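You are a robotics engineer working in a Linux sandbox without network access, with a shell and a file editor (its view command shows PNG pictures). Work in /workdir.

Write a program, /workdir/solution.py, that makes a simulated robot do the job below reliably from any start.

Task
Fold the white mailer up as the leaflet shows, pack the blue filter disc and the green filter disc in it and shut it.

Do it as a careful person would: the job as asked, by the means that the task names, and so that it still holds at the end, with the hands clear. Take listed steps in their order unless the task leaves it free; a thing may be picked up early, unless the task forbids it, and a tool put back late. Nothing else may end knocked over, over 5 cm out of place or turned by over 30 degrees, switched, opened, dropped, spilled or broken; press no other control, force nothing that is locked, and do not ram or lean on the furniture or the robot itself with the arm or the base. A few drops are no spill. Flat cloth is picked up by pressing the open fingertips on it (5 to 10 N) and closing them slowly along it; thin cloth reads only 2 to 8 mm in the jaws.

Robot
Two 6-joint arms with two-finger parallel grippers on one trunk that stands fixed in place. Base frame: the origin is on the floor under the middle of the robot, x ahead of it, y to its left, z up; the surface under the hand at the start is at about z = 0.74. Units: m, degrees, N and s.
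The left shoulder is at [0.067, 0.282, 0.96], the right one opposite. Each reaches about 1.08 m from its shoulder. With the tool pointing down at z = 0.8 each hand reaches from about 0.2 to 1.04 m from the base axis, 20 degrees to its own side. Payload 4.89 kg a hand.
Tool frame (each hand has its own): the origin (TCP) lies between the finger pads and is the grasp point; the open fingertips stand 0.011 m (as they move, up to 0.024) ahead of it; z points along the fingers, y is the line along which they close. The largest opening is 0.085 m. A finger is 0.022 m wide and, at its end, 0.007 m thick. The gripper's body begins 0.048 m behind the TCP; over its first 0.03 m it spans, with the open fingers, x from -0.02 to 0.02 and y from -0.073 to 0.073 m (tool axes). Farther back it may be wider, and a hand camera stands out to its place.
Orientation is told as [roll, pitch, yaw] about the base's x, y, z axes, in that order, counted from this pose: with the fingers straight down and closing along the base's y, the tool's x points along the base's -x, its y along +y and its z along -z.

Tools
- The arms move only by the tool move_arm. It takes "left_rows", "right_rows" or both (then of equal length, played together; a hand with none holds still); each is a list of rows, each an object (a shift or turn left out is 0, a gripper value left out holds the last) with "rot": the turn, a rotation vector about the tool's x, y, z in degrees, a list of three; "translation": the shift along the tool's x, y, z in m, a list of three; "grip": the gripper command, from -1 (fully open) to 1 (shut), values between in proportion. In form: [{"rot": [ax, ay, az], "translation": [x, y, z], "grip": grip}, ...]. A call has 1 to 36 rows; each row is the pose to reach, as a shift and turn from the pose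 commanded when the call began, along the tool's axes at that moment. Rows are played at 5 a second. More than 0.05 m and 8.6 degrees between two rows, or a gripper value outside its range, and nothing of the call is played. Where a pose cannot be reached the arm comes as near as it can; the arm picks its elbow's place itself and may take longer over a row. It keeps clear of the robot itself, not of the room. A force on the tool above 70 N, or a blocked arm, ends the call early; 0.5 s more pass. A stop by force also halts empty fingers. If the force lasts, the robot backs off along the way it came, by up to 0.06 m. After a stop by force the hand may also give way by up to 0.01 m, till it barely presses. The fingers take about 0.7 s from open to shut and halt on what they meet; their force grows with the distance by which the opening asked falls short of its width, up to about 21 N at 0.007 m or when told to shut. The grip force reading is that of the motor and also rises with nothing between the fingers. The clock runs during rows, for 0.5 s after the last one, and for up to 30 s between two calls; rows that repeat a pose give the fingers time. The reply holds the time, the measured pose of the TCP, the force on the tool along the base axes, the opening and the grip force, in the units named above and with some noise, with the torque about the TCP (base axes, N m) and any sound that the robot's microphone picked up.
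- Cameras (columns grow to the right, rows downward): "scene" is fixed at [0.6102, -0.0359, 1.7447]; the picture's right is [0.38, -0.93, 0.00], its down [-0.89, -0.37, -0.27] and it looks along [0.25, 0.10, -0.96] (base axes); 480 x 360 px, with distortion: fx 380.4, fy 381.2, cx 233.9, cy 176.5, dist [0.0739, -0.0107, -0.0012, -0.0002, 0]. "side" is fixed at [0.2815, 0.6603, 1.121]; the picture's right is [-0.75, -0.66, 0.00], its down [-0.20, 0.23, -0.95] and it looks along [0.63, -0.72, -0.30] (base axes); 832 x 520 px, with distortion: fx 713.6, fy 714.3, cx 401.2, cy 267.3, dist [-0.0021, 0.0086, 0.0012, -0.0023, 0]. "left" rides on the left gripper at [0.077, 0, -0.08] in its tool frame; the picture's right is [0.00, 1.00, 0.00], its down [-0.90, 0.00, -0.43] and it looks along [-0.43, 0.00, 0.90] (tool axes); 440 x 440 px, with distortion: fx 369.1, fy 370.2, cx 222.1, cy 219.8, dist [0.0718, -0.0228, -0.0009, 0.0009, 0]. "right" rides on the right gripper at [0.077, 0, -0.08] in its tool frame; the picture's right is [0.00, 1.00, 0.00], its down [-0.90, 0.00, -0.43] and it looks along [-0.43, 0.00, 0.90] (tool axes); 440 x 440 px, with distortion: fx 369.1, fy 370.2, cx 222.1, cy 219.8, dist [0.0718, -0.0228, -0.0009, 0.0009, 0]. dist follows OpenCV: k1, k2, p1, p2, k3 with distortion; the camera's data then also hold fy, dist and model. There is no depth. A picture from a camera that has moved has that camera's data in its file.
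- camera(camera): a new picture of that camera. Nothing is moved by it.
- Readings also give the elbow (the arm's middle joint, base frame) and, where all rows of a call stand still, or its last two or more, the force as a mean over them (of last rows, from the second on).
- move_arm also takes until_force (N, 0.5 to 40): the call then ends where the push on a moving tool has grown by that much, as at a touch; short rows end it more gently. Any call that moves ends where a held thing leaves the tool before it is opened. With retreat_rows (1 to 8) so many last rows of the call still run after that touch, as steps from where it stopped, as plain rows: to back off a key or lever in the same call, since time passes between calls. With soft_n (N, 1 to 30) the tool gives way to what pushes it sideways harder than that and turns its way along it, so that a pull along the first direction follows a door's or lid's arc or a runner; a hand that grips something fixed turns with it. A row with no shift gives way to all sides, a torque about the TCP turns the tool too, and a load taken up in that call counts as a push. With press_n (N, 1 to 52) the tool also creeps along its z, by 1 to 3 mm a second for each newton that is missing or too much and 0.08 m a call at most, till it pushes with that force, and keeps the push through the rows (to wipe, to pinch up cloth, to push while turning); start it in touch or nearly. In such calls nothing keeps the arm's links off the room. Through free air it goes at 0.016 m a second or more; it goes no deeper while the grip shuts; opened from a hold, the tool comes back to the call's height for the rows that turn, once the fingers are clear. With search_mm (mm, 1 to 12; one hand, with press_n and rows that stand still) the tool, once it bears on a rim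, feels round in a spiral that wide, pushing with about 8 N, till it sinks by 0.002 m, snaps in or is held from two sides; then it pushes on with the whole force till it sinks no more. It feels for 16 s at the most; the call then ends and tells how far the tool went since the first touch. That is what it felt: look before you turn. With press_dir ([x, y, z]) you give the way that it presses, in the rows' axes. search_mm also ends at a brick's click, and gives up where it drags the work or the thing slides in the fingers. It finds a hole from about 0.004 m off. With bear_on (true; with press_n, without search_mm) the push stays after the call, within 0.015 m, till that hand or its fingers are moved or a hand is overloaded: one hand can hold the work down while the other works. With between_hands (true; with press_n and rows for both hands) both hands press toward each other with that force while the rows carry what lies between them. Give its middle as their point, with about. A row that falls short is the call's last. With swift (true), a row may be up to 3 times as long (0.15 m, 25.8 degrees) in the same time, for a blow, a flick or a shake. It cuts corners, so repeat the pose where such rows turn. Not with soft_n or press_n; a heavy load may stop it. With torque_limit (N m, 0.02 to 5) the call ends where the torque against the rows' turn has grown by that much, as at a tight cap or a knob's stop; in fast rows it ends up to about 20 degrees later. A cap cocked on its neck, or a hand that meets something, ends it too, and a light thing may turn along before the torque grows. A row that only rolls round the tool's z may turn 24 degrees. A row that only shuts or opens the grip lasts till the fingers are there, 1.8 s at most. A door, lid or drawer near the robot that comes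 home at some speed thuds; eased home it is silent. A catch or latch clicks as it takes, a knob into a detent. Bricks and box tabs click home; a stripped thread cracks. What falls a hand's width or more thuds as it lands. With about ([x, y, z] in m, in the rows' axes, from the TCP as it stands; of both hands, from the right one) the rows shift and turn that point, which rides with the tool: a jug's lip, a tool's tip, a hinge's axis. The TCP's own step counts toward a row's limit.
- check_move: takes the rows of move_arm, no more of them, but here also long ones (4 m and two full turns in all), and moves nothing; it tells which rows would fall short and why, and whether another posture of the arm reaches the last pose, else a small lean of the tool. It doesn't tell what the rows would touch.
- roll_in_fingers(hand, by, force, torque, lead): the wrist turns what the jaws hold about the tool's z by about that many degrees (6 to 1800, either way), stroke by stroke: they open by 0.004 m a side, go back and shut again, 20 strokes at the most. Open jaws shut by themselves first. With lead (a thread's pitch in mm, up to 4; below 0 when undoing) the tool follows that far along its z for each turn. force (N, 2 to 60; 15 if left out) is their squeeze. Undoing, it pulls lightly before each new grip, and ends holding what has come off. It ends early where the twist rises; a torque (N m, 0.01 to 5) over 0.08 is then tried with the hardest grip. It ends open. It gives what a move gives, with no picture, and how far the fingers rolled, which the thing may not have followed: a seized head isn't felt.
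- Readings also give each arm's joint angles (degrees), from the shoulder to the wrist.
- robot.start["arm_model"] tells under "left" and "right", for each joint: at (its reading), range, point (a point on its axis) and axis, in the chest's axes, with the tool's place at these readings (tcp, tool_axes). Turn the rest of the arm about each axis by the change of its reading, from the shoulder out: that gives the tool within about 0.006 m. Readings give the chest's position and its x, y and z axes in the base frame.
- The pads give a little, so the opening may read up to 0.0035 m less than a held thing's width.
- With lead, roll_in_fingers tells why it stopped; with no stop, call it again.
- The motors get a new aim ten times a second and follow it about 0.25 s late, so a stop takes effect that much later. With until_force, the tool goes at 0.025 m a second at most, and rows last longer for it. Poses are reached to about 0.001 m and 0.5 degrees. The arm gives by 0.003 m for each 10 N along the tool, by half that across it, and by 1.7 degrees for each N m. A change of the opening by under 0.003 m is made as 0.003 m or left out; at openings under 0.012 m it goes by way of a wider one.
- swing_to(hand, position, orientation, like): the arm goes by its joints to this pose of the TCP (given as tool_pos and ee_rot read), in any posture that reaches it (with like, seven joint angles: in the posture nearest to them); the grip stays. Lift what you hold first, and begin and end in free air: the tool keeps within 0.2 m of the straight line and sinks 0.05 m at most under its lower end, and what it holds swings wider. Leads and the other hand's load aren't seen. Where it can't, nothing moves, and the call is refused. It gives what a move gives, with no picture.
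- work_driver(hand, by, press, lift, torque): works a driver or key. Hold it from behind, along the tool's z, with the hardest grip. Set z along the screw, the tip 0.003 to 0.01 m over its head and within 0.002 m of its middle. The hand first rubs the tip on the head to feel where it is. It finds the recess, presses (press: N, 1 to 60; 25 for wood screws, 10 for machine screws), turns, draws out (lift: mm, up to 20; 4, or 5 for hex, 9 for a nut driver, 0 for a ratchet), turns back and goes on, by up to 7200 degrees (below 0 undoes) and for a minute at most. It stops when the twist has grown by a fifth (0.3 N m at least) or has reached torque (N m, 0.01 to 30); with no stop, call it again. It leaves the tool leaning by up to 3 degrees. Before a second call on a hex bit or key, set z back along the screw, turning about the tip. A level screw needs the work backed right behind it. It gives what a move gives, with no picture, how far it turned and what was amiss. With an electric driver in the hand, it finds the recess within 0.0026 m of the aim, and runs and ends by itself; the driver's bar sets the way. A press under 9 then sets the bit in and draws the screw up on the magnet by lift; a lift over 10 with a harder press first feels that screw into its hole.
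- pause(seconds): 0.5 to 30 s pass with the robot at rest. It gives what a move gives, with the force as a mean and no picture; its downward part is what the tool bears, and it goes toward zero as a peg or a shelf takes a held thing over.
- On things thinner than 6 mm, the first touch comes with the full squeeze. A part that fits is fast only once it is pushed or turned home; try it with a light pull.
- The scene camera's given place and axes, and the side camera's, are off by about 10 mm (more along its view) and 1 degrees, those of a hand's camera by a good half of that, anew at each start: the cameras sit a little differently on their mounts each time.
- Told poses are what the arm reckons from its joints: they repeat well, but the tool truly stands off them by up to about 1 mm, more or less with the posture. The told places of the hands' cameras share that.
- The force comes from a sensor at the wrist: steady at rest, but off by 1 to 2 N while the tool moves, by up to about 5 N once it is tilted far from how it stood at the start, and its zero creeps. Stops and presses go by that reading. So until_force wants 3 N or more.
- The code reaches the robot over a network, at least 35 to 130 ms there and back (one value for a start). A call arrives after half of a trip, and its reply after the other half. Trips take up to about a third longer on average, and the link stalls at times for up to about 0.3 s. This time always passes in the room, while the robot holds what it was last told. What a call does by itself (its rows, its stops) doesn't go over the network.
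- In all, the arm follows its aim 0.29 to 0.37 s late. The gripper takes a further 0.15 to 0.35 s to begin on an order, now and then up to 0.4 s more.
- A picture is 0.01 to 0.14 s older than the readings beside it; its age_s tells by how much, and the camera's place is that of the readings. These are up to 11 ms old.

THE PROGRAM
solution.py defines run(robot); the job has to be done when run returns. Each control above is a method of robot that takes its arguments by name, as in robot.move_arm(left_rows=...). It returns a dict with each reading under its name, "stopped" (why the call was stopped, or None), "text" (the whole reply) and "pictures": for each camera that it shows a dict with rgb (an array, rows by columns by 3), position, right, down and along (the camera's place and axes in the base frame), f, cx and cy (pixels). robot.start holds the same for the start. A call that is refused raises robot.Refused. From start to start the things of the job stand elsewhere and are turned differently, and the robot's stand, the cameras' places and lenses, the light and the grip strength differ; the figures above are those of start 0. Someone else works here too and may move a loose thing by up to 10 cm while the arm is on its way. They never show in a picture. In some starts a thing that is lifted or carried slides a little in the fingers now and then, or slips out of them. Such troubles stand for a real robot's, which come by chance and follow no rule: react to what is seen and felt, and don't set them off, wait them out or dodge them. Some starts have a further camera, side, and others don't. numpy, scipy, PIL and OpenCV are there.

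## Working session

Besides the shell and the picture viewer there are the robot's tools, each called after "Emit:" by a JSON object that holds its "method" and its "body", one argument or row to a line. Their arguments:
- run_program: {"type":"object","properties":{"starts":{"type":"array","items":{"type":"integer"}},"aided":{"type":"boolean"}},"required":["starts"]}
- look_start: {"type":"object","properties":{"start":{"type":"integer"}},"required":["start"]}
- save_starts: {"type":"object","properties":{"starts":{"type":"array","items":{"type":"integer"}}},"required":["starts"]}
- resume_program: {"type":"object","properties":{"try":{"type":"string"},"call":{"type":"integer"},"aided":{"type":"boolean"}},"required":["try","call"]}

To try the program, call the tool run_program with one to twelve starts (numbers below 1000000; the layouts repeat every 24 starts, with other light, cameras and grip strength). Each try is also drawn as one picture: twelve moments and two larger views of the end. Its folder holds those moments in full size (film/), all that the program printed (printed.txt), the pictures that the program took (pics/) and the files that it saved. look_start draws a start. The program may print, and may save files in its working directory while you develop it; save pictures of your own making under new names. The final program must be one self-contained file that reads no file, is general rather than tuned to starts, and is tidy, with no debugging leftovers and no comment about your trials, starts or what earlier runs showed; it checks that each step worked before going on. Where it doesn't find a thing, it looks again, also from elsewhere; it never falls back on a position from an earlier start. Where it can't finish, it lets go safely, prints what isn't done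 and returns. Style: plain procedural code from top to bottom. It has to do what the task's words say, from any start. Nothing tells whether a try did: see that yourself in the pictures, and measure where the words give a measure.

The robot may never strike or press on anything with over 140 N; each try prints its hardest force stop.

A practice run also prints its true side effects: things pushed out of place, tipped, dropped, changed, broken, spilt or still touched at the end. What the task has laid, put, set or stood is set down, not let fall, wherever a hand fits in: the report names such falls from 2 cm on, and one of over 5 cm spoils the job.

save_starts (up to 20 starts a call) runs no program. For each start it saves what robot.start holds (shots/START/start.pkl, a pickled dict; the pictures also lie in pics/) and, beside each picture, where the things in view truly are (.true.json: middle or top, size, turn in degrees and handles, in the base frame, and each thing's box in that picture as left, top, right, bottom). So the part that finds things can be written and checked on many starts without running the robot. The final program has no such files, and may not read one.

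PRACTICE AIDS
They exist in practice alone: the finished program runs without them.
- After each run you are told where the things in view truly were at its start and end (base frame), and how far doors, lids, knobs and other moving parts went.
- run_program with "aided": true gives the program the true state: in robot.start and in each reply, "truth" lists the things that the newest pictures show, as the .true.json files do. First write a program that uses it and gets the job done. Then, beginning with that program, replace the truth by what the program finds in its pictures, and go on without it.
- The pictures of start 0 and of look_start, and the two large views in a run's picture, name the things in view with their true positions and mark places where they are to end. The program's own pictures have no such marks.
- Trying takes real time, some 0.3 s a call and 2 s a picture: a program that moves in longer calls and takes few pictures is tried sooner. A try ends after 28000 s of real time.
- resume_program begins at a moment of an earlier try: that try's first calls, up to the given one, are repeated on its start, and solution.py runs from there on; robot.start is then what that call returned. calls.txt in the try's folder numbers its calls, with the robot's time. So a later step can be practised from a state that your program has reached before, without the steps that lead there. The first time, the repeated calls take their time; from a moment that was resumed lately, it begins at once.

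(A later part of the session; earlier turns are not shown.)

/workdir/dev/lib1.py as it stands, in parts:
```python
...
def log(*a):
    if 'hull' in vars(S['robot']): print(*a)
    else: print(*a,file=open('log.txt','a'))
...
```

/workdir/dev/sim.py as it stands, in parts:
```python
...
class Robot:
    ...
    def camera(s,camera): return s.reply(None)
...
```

View /workdir/pics/a.png

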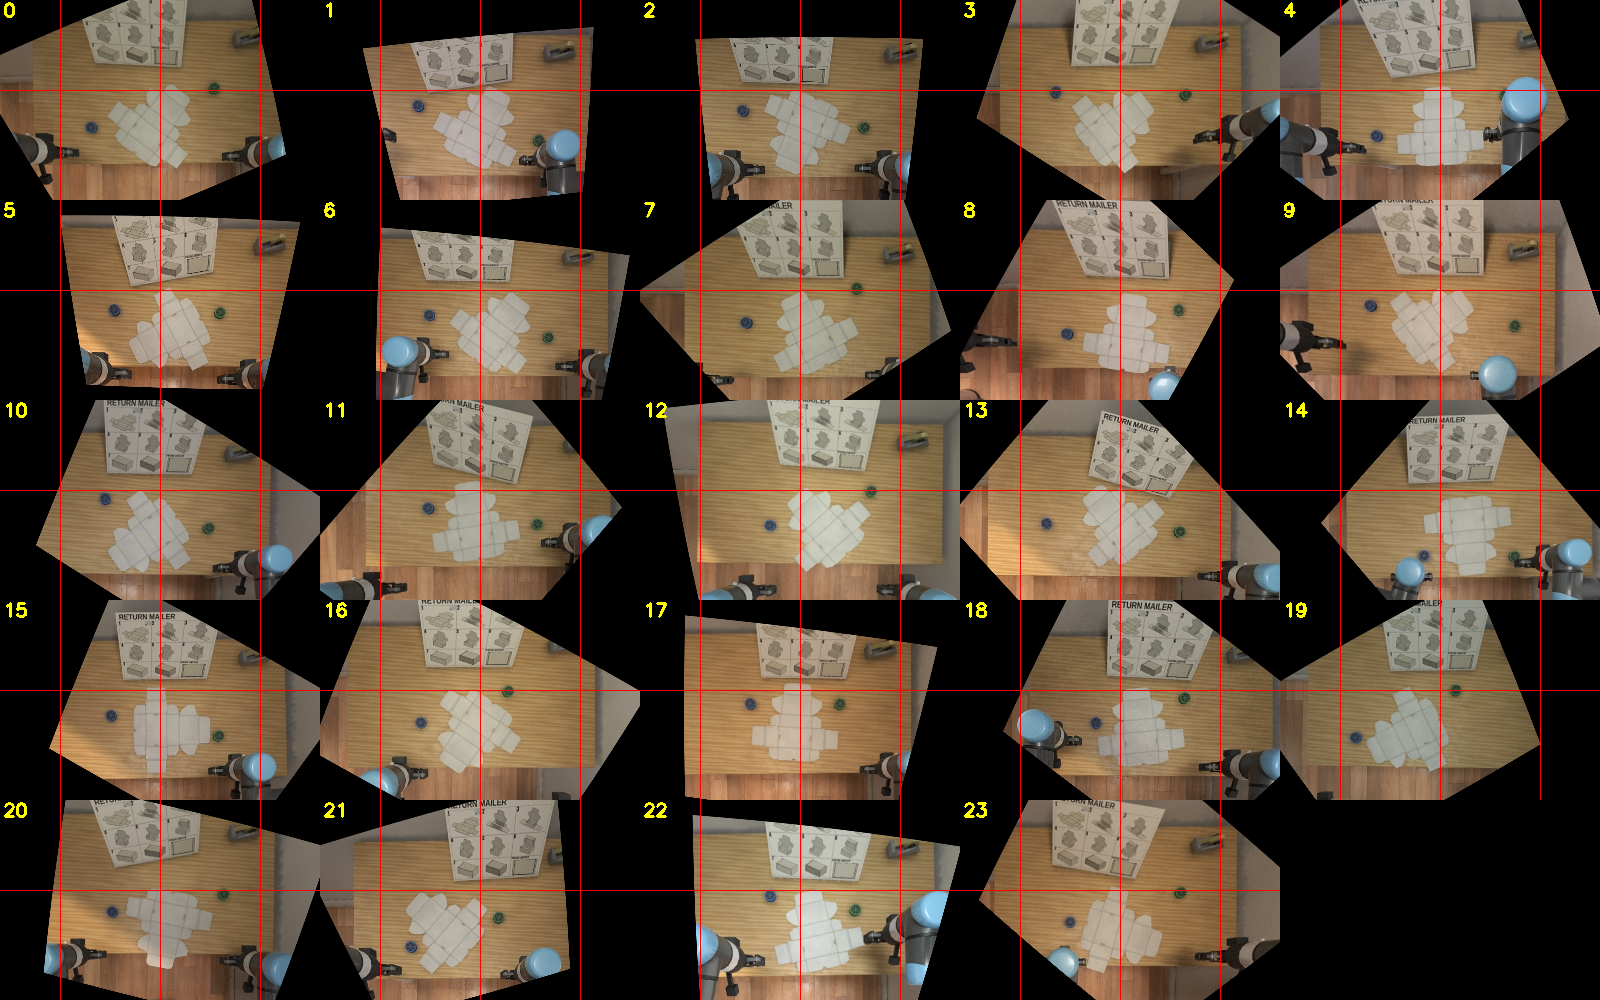

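```bash
mkdir -p /workdir/src; cd /workdir/src; cat > p0.py <<'EOF'
"""Fold the mailer, pack the two filter discs in it and shut it.

The blank is slid square to the table's edge, so that a finger can get under its panels. Card
springs back, so each crease is bent far past its final angle.

Lengths are in mm and angles in degrees. The mailer's frame has its origin on the table under
the middle of its base, x to the right and y toward the lid. Moves on the mailer are written
for the left hand and are mirrored when the right hand makes them.
"""
import cv2
import numpy as np
from scipy.optimize import least_squares
from scipy.spatial.transform import Rotation

LEFT, RIGHT = -1, 1
NAME = {LEFT: "left", RIGHT: "right"}
X, Y, Z = np.eye(3)
TABLE = 740.0
OPEN = 85.0
state = {}


class Unfinished(Exception):
    """The job cannot go on; the message tells why."""


def need(condition, trouble):
    if not condition:
        raise Unfinished(trouble)


def turn(axis, angle):
    return Rotation.from_rotvec(np.asarray(axis) * angle, degrees=True).as_matrix()


def heading(angle):
    return np.array([np.cos(np.radians(angle)), np.sin(np.radians(angle))])


def wrap(angle):
    return (angle + 180) % 360 - 180


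def to_base(points, frame):
    """Base coordinates of points given in a frame (x, y, yaw) that lies on the table."""
    return np.asarray(points, float) @ turn(Z, frame[2]).T + [frame[0], frame[1], TABLE]


EOF
cat > p2.py <<'EOF'
# ---------------------------------------------------------------- seeing

def prism(corners, height, spacing=4):
    """An upright body over a counter-clockwise outline, with points and normals along it."""
    corners = np.array(corners, float)
    points, normals = [], []
    for a, b in zip(corners, np.roll(corners, -1, 0)):
        length = np.linalg.norm(b - a)
        for part in np.linspace(0, 1, int(length / spacing) + 1)[1:-1] if spacing else [0.5]:
            points.append([*(a + part * (b - a)), 0])
            normals.append([(b - a)[1] / length, (a - b)[0] / length, 0])
    return {"corners": corners, "height": height, "points": np.array(points), "normals": np.array(normals)}


def mirrored(right_half):
    return right_half + [(-x, y) for x, y in right_half[::-1]]


def only(shape, keep):
    return {**shape, "points": shape["points"][keep], "normals": shape["normals"][keep]}


SIDE_PANEL = [(126, -52.5), (146.3, -52.5), (153, -48.3), (211.5, -45.2), (211.5, -9.5), (216, -9.5),
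              (216, 9.5), (211.5, 9.5), (211.5, 45.2), (153, 48.3), (146.3, 52.5), (126, 52.5)]
BLANK = prism(mirrored([(9, -104), (11, -113), (80, -113), (80, -111), (104, -110.5), (126, -95.5)] + SIDE_PANEL
                       + [(126, 95.5), (104, 110.5), (80, 111), (80, 117), (100, 126), (112, 140), (125.5, 158),
                          (125.5, 187), (72, 207), (67, 214), (67, 250), (62, 263), (48, 270)]), 3)
STRIP = prism(mirrored([(95, -52.5)] + SIDE_PANEL[1:-1] + [(95, 52.5)]), 3)
STRIP = only(STRIP, abs(STRIP["points"][:, 0]) > 95)
BOX = prism(mirrored([(84.7, -53), (84.7, 53)]), 65)
DISC = prism([27.5 * heading(a) for a in range(0, 360, 10)], 18, spacing=0)


def prepare(picture, camera):
    """Add the picture's tint, in which wood is low and the card and the discs are high."""
    rgb = cv2.GaussianBlur(picture["rgb"].astype(np.float32), (0, 0), 0.8) + 4
    return {**picture, "camera": camera, "rgb": rgb, "tint": np.log(rgb[..., 2] / rgb[..., 0])}


def snap(camera):
    return prepare(state["robot"].camera(camera=camera)["pictures"][camera], camera)


def eye(picture, error=None):
    """The camera's place and axes, corrected by its mounting error (a shift and a turn)."""
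    if error is None:
        error = state["mount"][picture["camera"]]
    axes = np.array([picture["right"], picture["down"], picture["along"]], float)
    return 1000 * np.array(picture["position"]) + error[:3] @ axes, turn(error[3:], 1).T @ axes


def project(picture, points, error=None):
    place, axes = eye(picture, error)
    ray = (points - place) @ axes.T
    x, y = (np.clip(ray[..., i] / np.maximum(ray[..., 2], 1), -1.2, 1.2) for i in (0, 1))
    k1, k2, p1, p2, k3 = picture.get("dist", np.zeros(5))
    r2 = x * x + y * y
    radial = 1 + r2 * (k1 + r2 * (k2 + r2 * k3))
    column = picture["f"] * (x * radial + 2 * p1 * x * y + p2 * (r2 + 2 * x * x)) + picture["cx"]
    row = picture.get("fy", picture["f"]) * (y * radial + p1 * (r2 + 2 * y * y) + 2 * p2 * x * y) + picture["cy"]
    return np.stack([column, row], -1)


def sample(image, pixels):
    """The image at a 2D array of pixel places; NaN outside it."""
    return cv2.remap(image, pixels.astype(np.float32), None, cv2.INTER_LINEAR, borderValue=(np.nan,) * 3)


CELL = 4
GRID = np.stack(np.meshgrid(np.arange(400, 1300, CELL), np.arange(-700, 700, CELL), [0.0], indexing="ij"), -1)[:, :, 0]


def colours(picture, points):
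    """Masks of what the picture shows at a 2D array of points in the base frame."""
    r, g, b = np.log(sample(picture["rgb"], project(picture, points)) / state["white"][picture["camera"]]).T
    r, g, b = r.T, g.T, b.T
    return {"seen": np.isfinite(g),
            "card": (b - r > -0.28) & (b - r < 0.2) & (g > -0.9),
            "wood": b - r < -0.3,
            "table": (b - g < -0.33) & (g - r > -0.33),
            "blue": (b - r > 0.4) & (b - g > 0.22) & (g < -0.45),
            "green": (g - r > 0.22) & (g - b > 0.14)}


def search(picture, shape, near, turns):
    """Match the shape's silhouette over the whole table; gives the best frame and its score."""
    seen = colours(picture, GRID + TABLE * Z)
    view = seen["card"].astype(np.float32) - seen["wood"]
    place = eye(picture)[0]
    best = (-1, near)
    for yaw in near[2] + turns:
        foot = to_base(np.c_[shape["corners"], 0 * shape["corners"][:, 0]], (*near[:2], yaw))
        top = place + (foot + shape["height"] * Z - place) * (place[2] - TABLE) / (place[2] - TABLE - shape["height"])
        inside = np.zeros((161, 161), np.uint8)
        for part in np.linspace(0, 1, 9):
            outline = ((foot + part * (top - foot))[:, :2] - near[:2]) / CELL + 80
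            cv2.fillPoly(inside, [np.int32(np.round(outline[:, ::-1] * 8))], 1, shift=3)
        band = cv2.dilate(inside, np.ones((9, 9), np.uint8)) - inside
        score = cv2.filter2D(view, -1, np.float32(inside / inside.sum() - band / band.sum()) / 2,
                             borderType=cv2.BORDER_CONSTANT)
        cell = np.unravel_index(score.argmax(), score.shape)
        if score[cell] > best[0]:
            best = (score[cell], np.array([*GRID[cell][:2], yaw]))
    return best[1], best[0]


def find_outline(picture, shape, frame, reach):
    """Look across the shape's silhouette, up to reach away, for the step from it to the wood."""
    place = eye(picture)[0]
    points, normals = shape["points"].copy(), shape["normals"] @ turn(Z, frame[2]).T
    points[:, 2] = shape["height"] * (((place - to_base(points, frame)) * normals).sum(1) < 0)
    spots = to_base(points, frame)
    pixels = project(picture, spots)
    across = (project(picture, spots + np.cross(Z, normals)) - pixels) @ [[0, -1], [1, 0]]
    across /= np.linalg.norm(across, axis=1)[:, None] + 1e-9
    across *= np.sign(((project(picture, spots + normals) - pixels) * across).sum(1))[:, None]
    span = max(2, round(reach * picture["f"] / np.linalg.norm(spots - place, axis=1).mean()))
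    offsets = np.arange(-span - 3, span + 3.5, 0.5)
    lines = sample(picture["rgb"], pixels[:, None] + offsets[:, None] * across[:, None])
    inner, outer = lines[:, :-12] + lines[:, 2:-10], lines[:, 12:] + lines[:, 10:-2]
    step = np.log(inner[..., 2] / inner[..., 0] * outer[..., 0] / outer[..., 2])
    valid = (step > 0.22) & (inner[..., 2] > (0.5 if shape is DISC else 1) * outer[..., 2])
    tint = np.log(lines[..., 2] / lines[..., 0])
    slope = np.nan_to_num(tint[:, 4:-8] - tint[:, 8:-4])
    rows, best = np.arange(len(points)), (slope * valid).argmax(1)
    found = valid[rows, best] & (best > 0) & (best < slope.shape[1] - 1)
    before, peak, after = (slope[rows, np.clip(best + k, 0, slope.shape[1] - 1)] for k in (-1, 0, 1))
    shift = offsets[best + 6] + 0.25 * np.clip((after - before) / np.maximum(2 * peak - before - after, 1e-6), -1, 1)
    return points[found], (pixels + shift[:, None] * across)[found], across[found]


def fit(pictures, shape, frame, reaches=(14, 7, 4), calibrate=False):
    """Fit the shape's frame to its outline, and on request the cameras' mounting errors too.

    Gives the frame, the number of outline points that agree with it, and how many mm it could
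    be off for each pixel of error.
    """
    cameras = sorted({p["camera"] for p in pictures}) if calibrate else []
    for reach in reaches:
        outlines = [find_outline(p, shape, frame, reach) for p in pictures]
        first = np.array(frame, float)

        def misses(values):
            errors = dict(zip(cameras, values[3:].reshape(-1, 6)))
            parts = [((project(p, to_base(points, values[:3]), errors.get(p["camera"])) - pixels) * across).sum(1)
                     for p, (points, pixels, across) in zip(pictures, outlines)]
            return np.concatenate(parts + [e / [8, 8, 8, 0.8, 0.8, 0.8] for e in errors.values()]
                                  + [(values[:3] - first) / [100, 100, 30]])

        result = least_squares(misses, np.concatenate([first] + [state["mount"][c] for c in cameras]),
                               loss="cauchy", f_scale=reach / 5, x_scale="jac", max_nfev=25)
        frame = result.x[:3]
        state["mount"].update(zip(cameras, result.x[3:].reshape(-1, 6)))
    count = sum(len(points) for points, _, _ in outlines)
    agree = abs(result.fun[:count]) < 1.2
    slopes = result.jac[:count][agree][:, :3] / [1, 1, 1.75]
    free = 2 if shape is DISC else 3
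    doubt = np.linalg.eigvalsh(slopes[:, :free].T @ slopes[:, :free] + 1e-6 * np.eye(free))[0] ** -0.5
    return frame, int(agree.sum()), doubt


def balance(picture):
    """Take the camera's idea of white from the table's wood, which fills most of its view."""
    rgb = sample(picture["rgb"], project(picture, GRID[70:150, 75:275] + TABLE * Z)).reshape(-1, 3)
    rgb = rgb[np.isfinite(rgb[:, 0])]
    wood = rgb[rgb[:, 2] < 0.7 * rgb[:, 0]]
    if len(wood) > 200:
        state["white"][picture["camera"]] = np.median(wood, 0) * WHITE_OVER_WOOD


WHITE_OVER_WOOD = np.array([1.07, 1.36, 2.15])


def spot_disc(picture, colour):
    """Where the picture shows the disc of this colour on the table, or None."""
    mask = colours(picture, GRID + (TABLE + 14) * Z)[colour].astype(np.float32)
    radius = np.hypot(*np.mgrid[-12:13, -12:13]) * CELL
    inside, ring = radius < 27, (radius > 38) & (radius < 50)
    score = cv2.filter2D(mask, -1, np.float32(inside / inside.sum() - 2 * ring / ring.sum()))
    cell = np.unravel_index(score.argmax(), score.shape)
    return GRID[cell][:2] if score[cell] > 0.35 else None


EOF
cat > /workdir/dev/v1.py <<'EOF'
import pickle,json,sys,time
for f in ('p0','p2'): exec(open(f'/workdir/src/{f}.py').read())
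for i in map(int,sys.argv[1:]):
    s=pickle.load(open(f'/workdir/shots/{i}/start.pkl','rb')); t=json.load(open(f'/workdir/shots/{i}/pics/000_scene.true.json')); T={x['name']:x for x in t['things']}
    state['mount']={c:np.zeros(6) for c in ('scene','left','right')}; state['white']={c:np.array([170,170,160.]) for c in state['mount']}
    p=prepare(s['pictures']['scene'],'scene'); t0=time.time(); balance(p)
    f,sc=search(p,BLANK,np.array([800,0,0.]),np.arange(-180,180,4)); t1=time.time()
    g,n,d=fit([p],BLANK,f); m=T['white mailer']; tr=np.array([*np.array(m['centre'][:2])*1000,m['yaw']])
    card=np.nanmedian(sample(p['rgb'],project(p,to_base(np.c_[np.random.uniform(-60,60,(99,2)),np.zeros(99)],g)[None]))[0],0)
    D=[spot_disc(p,c) for c in ('blue','green')]
    D=[None if a is None else np.round(a-1000*np.array(T.get(c+' filter disc',{'centre':[0,0]})['centre'][:2])) for a,c in zip(D,('blue','green'))]
    e=g-tr; e[2]=wrap(e[2]); print(i,'%.2f'%sc,np.round(e,1),n,'%.2f'%d,np.round(card/state['white']['scene'],2),D,'%.1f %.1f'%(t1-t0,time.time()-t1))
EOF
python /workdir/dev/v1.py $(seq 0 23)
```

```text
0 0.95 [14.  12.3  1.5] 112 0.55 [1.12 1.07 0.92] [None, None] 0.5 0.0
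1 0.94 [ 4.8 11.5 -0.1] 255 0.57 [1.11 1.04 0.9 ] [None, None] 0.4 0.0
2 0.95 [-2.3  3.1  0.3] 157 0.48 [1.07 1.01 0.86] [None, None] 0.4 0.0
3 0.92 [ 2.9 -2.7  0.5] 318 0.43 [1.11 1.06 0.92] [None, None] 0.5 0.0
4 0.93 [11.6 -5.4  0.3] 216 0.66 [1.07 1.01 0.88] [None, None] 0.5 0.0
5 0.92 [0.9 1.9 0.2] 324 0.26 [1.09 1.04 0.9 ] [None, None] 0.4 0.0
6 0.91 [-1.9  9.8 -0.2] 321 0.28 [1.13 1.07 0.92] [None, None] 0.4 0.0
7 0.95 [-3.  15.1  0.2] 179 0.75 [1.07 1.02 0.89] [None, None] 0.4 0.0
8 0.92 [-9.1  6.2  0.4] 310 0.44 [1.08 1.02 0.89] [None, None] 0.4 0.0
9 0.95 [ 4.5 -1.2 -0.4] 166 0.72 [1.08 1.02 0.88] [None, None] 0.4 0.0
10 0.95 [10.4  9.3 -0.6] 280 0.57 [1.09 1.04 0.9 ] [None, None] 0.4 0.0
11 0.94 [ 0.8 12.7  0.4] 217 0.93 [1.04 0.99 0.84] [None, None] 0.4 0.0
12 0.94 [16.2 -1.4  0. ] 207 0.80 [1.11 1.05 0.9 ] [None, None] 0.4 0.0
13 0.92 [-0.2  2.5 -0.4] 319 0.54 [1.08 1.02 0.87] [None, None] 0.4 0.0
14 0.94 [-0.2  3.1  0.3] 209 0.67 [1.09 1.02 0.88] [None, None] 0.4 0.0
15 0.92 [-10.6  23.    1.4] 323 0.36 [1.08 1.02 0.88] [None, None] 0.4 0.0
16 0.95 [-2.6 -7.8  0.4] 146 0.94 [1.09 1.01 0.87] [None, None] 0.4 0.0
17 0.94 [16.1  2.7  0.7] 286 0.57 [1.11 1.05 0.91] [None, None] 0.4 0.0
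18 0.94 [ 2.8 -3.1 -0.3] 302 0.61 [1.11 1.04 0.9 ] [None, array([-4., -3.])] 0.4 0.0
19 0.92 [-3.9  7.8 -1.2] 303 0.56 [1.09 1.04 0.89] [None, None] 0.4 0.0
20 0.84 [11.7 -9.9 -0.8] 313 0.52 [1.05 0.99 0.84] [None, None] 0.4 0.0
21 0.92 [-10.8 -17.2  -0.1] 324 0.37 [1.12 1.07 0.93] [None, None] 0.4 0.0
22 0.92 [5.7 1.5 0.3] 108 0.61 [1.1  1.03 0.89] [None, None] 0.4 0.0
23 0.92 [  1.4 -19.9   0.2] 316 0.45 [1.1  1.04 0.9 ] [None, None] 0.4 0.0
```

```bash
cd /workdir/src; sed -i 's/np.array(\[1.07, 1.36, 2.15\])/np.array([1.17, 1.40, 1.92])/' p2.py; cat > /workdir/dev/v2.py <<'EOF'
import pickle,json,sys,time
for f in ('p0','p2'): exec(open(f'/workdir/src/{f}.py').read())
np.set_printoptions(precision=2,suppress=True,linewidth=200)
ims=[]
for i in map(int,sys.argv[1:]):
    s=pickle.load(open(f'/workdir/shots/{i}/start.pkl','rb')); t=json.load(open(f'/workdir/shots/{i}/pics/000_scene.true.json')); T={x['name']:x for x in t['things']}
    state['mount']={c:np.zeros(6) for c in ('scene','left','right')}; state['white']={c:np.array([170,170,160.]) for c in state['mount']}
    for cam in ('scene','left','right'):
        p=prepare(s['pictures'][cam],cam); balance(p); out=[]
        for c in ('blue','green'):
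            d=np.array(T[c+' filter disc']['centre'])*1000+[0,0,9]
            P=d+np.c_[np.random.uniform(-13,13,(200,2)),np.zeros(200)]
            v=np.log(sample(p['rgb'],project(p,P[None]))[0]/state['white'][cam]); r,g,b=v.T
            out.append(np.nanpercentile(np.c_[b-r,g-r,g],[15,85],axis=0).T.ravel())
            if cam!='scene' and np.isfinite(v).all() and len(ims)<12:
                u=project(p,d).astype(int); im=cv2.getRectSubPix(s['pictures'][cam]['rgb'],(100,100),tuple(map(float,u))); ims.append(cv2.resize(im,None,fx=3,fy=3,interpolation=cv2.INTER_CUBIC))
        P=np.c_[np.random.uniform(450,520,200),np.random.uniform(-200,200,200),np.full(200,740)]
        r,g,b=np.log(sample(p['rgb'],project(p,P[None]))[0]/state['white'][cam]).T
        print(i,cam,state['white'][cam].round(),*out,np.nanmedian(np.c_[b-r,g-r,g],0))
ims+=[ims[0]*0]*(12-len(ims))
cv2.imwrite('/workdir/pics/a.png',np.vstack([np.hstack(ims[k:k+4]) for k in (0,4,8)])[...,::-1])
EOF
python /workdir/dev/v2.py 0 1 2 3 5 7 17 20 22 2>&1 | grep -v -i warn | grep -v "_nanq\|return"
```

```text
  print(i,cam,state['white'][cam].round(),*out,np.nanmedian(np.c_[b-r,g-r,g],0))
0 scene [167. 162. 147.] [ 0.04  0.63 -0.01  0.27 -1.01 -0.77] [-0.45  0.03 -0.15  0.29 -0.9  -0.59] [-0.5  -0.27 -0.28]
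0 left [172. 165. 154.] [ 0.01  0.56  0.01  0.22 -1.13 -0.84] [nan nan nan nan nan nan] [nan nan nan]
0 right [151. 154. 144.] [nan nan nan nan nan nan] [-0.02  0.1   0.09  0.36 -1.12 -0.78] [nan nan nan]
1 scene [184. 175. 171.] [ 0.15  0.58  0.04  0.23 -1.07 -0.8 ] [-0.07  0.05 -0.    0.25 -1.19 -0.8 ] [-0.43 -0.24 -0.24]
1 left [182. 173. 162.] [ 0.    0.56 -0.    0.22 -1.16 -0.89] [nan nan nan nan nan nan] [nan nan nan]
1 right [202. 188. 176.] [nan nan nan nan nan nan] [-0.04  0.1  -0.    0.32 -1.13 -0.7 ] [-0.39 -0.24 -0.13]
2 scene [171. 168. 160.] [ 0.14  0.52  0.05  0.21 -1.1  -0.83] [-0.05  0.05  0.08  0.27 -1.15 -0.82] [-0.51 -0.27 -0.44]
2 left [192. 182. 175.] [ 0.04  0.55  0.01  0.23 -1.16 -0.87] [nan nan nan nan nan nan] [-0.5  -0.27 -0.52]
2 right [190. 185. 175.] [nan nan nan nan nan nan] [-0.03  0.11  0.04  0.36 -1.1  -0.69] [-0.49 -0.26 -0.29]
3 scene [181. 175. 157.] [ 0.26  0.49  0.09  0.18 -1.11 -0.95] [-0.01  0.05  0.18  0.27 -1.02 -0.85] [-0.42 -0.25 -0.37]
3 left [189. 198. 185.] [nan nan nan nan nan nan] [nan nan nan nan nan nan] [nan nan nan]
3 right [181. 174. 157.] [nan nan nan nan nan nan] [-0.05  0.09  0.05  0.35 -1.13 -0.66] [nan nan nan]
5 scene [191. 179. 164.] [ 0.12  0.45  0.02  0.16 -1.21 -1.01] [-0.04  0.05  0.1   0.27 -1.04 -0.76] [-0.49 -0.28 -0.42]
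5 left [176. 165. 152.] [ 0.1   0.54  0.02  0.2  -1.21 -0.96] [nan nan nan nan nan nan] [-0.46 -0.27 -0.3 ]
5 right [202. 199. 186.] [nan nan nan nan nan nan] [-0.26  0.05  0.01  0.25 -1.03 -0.4 ] [-0.64 -0.36 -0.57]
7 scene [177. 175. 157.] [ 0.26  0.7   0.09  0.29 -1.09 -0.83] [-0.05  0.04  0.13  0.26 -1.08 -0.71] [-0.5  -0.27 -0.39]
7 left [192. 187. 163.] [ 0.03  0.61 -0.    0.23 -1.09 -0.62] [nan nan nan nan nan nan] [-0.39 -0.23 -0.36]
7 right [301. 280. 239.] [nan nan nan nan nan nan] [-0.06  0.06  0.02  0.28 -1.05 -0.74] [-0.48 -0.26 -0.42]
17 scene [200. 181. 161.] [ 0.23  0.6   0.08  0.24 -1.03 -0.75] [-0.2   0.04  0.09  0.31 -1.   -0.68] [-0.45 -0.24 -0.31]
17 left [170. 170. 160.] [nan nan nan nan nan nan] [nan nan nan nan nan nan] [nan nan nan]
17 right [177. 174. 158.] [nan nan nan nan nan nan] [-0.03  0.1   0.06  0.32 -1.04 -0.67] [-0.46 -0.26 -0.32]
20 scene [166. 160. 154.] [ 0.18  0.5   0.03  0.18 -1.07 -0.62] [-0.05  0.06  0.18  0.36 -1.07 -0.72] [-0.58 -0.31 -0.48]
20 left [170. 160. 155.] [ 0.06  0.72  0.02  0.3  -1.26 -0.96] [nan nan nan nan nan nan] [nan nan nan]
20 right [184. 175. 168.] [nan nan nan nan nan nan] [-0.04  0.11  0.07  0.37 -1.08 -0.66] [nan nan nan]
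22 scene [214. 219. 215.] [ 0.29  0.61  0.09  0.26 -1.05 -0.79] [-0.03  0.07  0.17  0.35 -0.96 -0.65] [-0.49 -0.27 -0.36]
22 left [235. 225. 211.] [ 0.11  0.5   0.04  0.2  -1.07 -0.86] [nan nan nan nan nan nan] [-0.44 -0.25 -0.39]
22 right [202. 200. 188.] [nan nan nan nan nan nan] [-0.05  0.08  0.    0.32 -1.07 -0.58] [nan nan nan]
```

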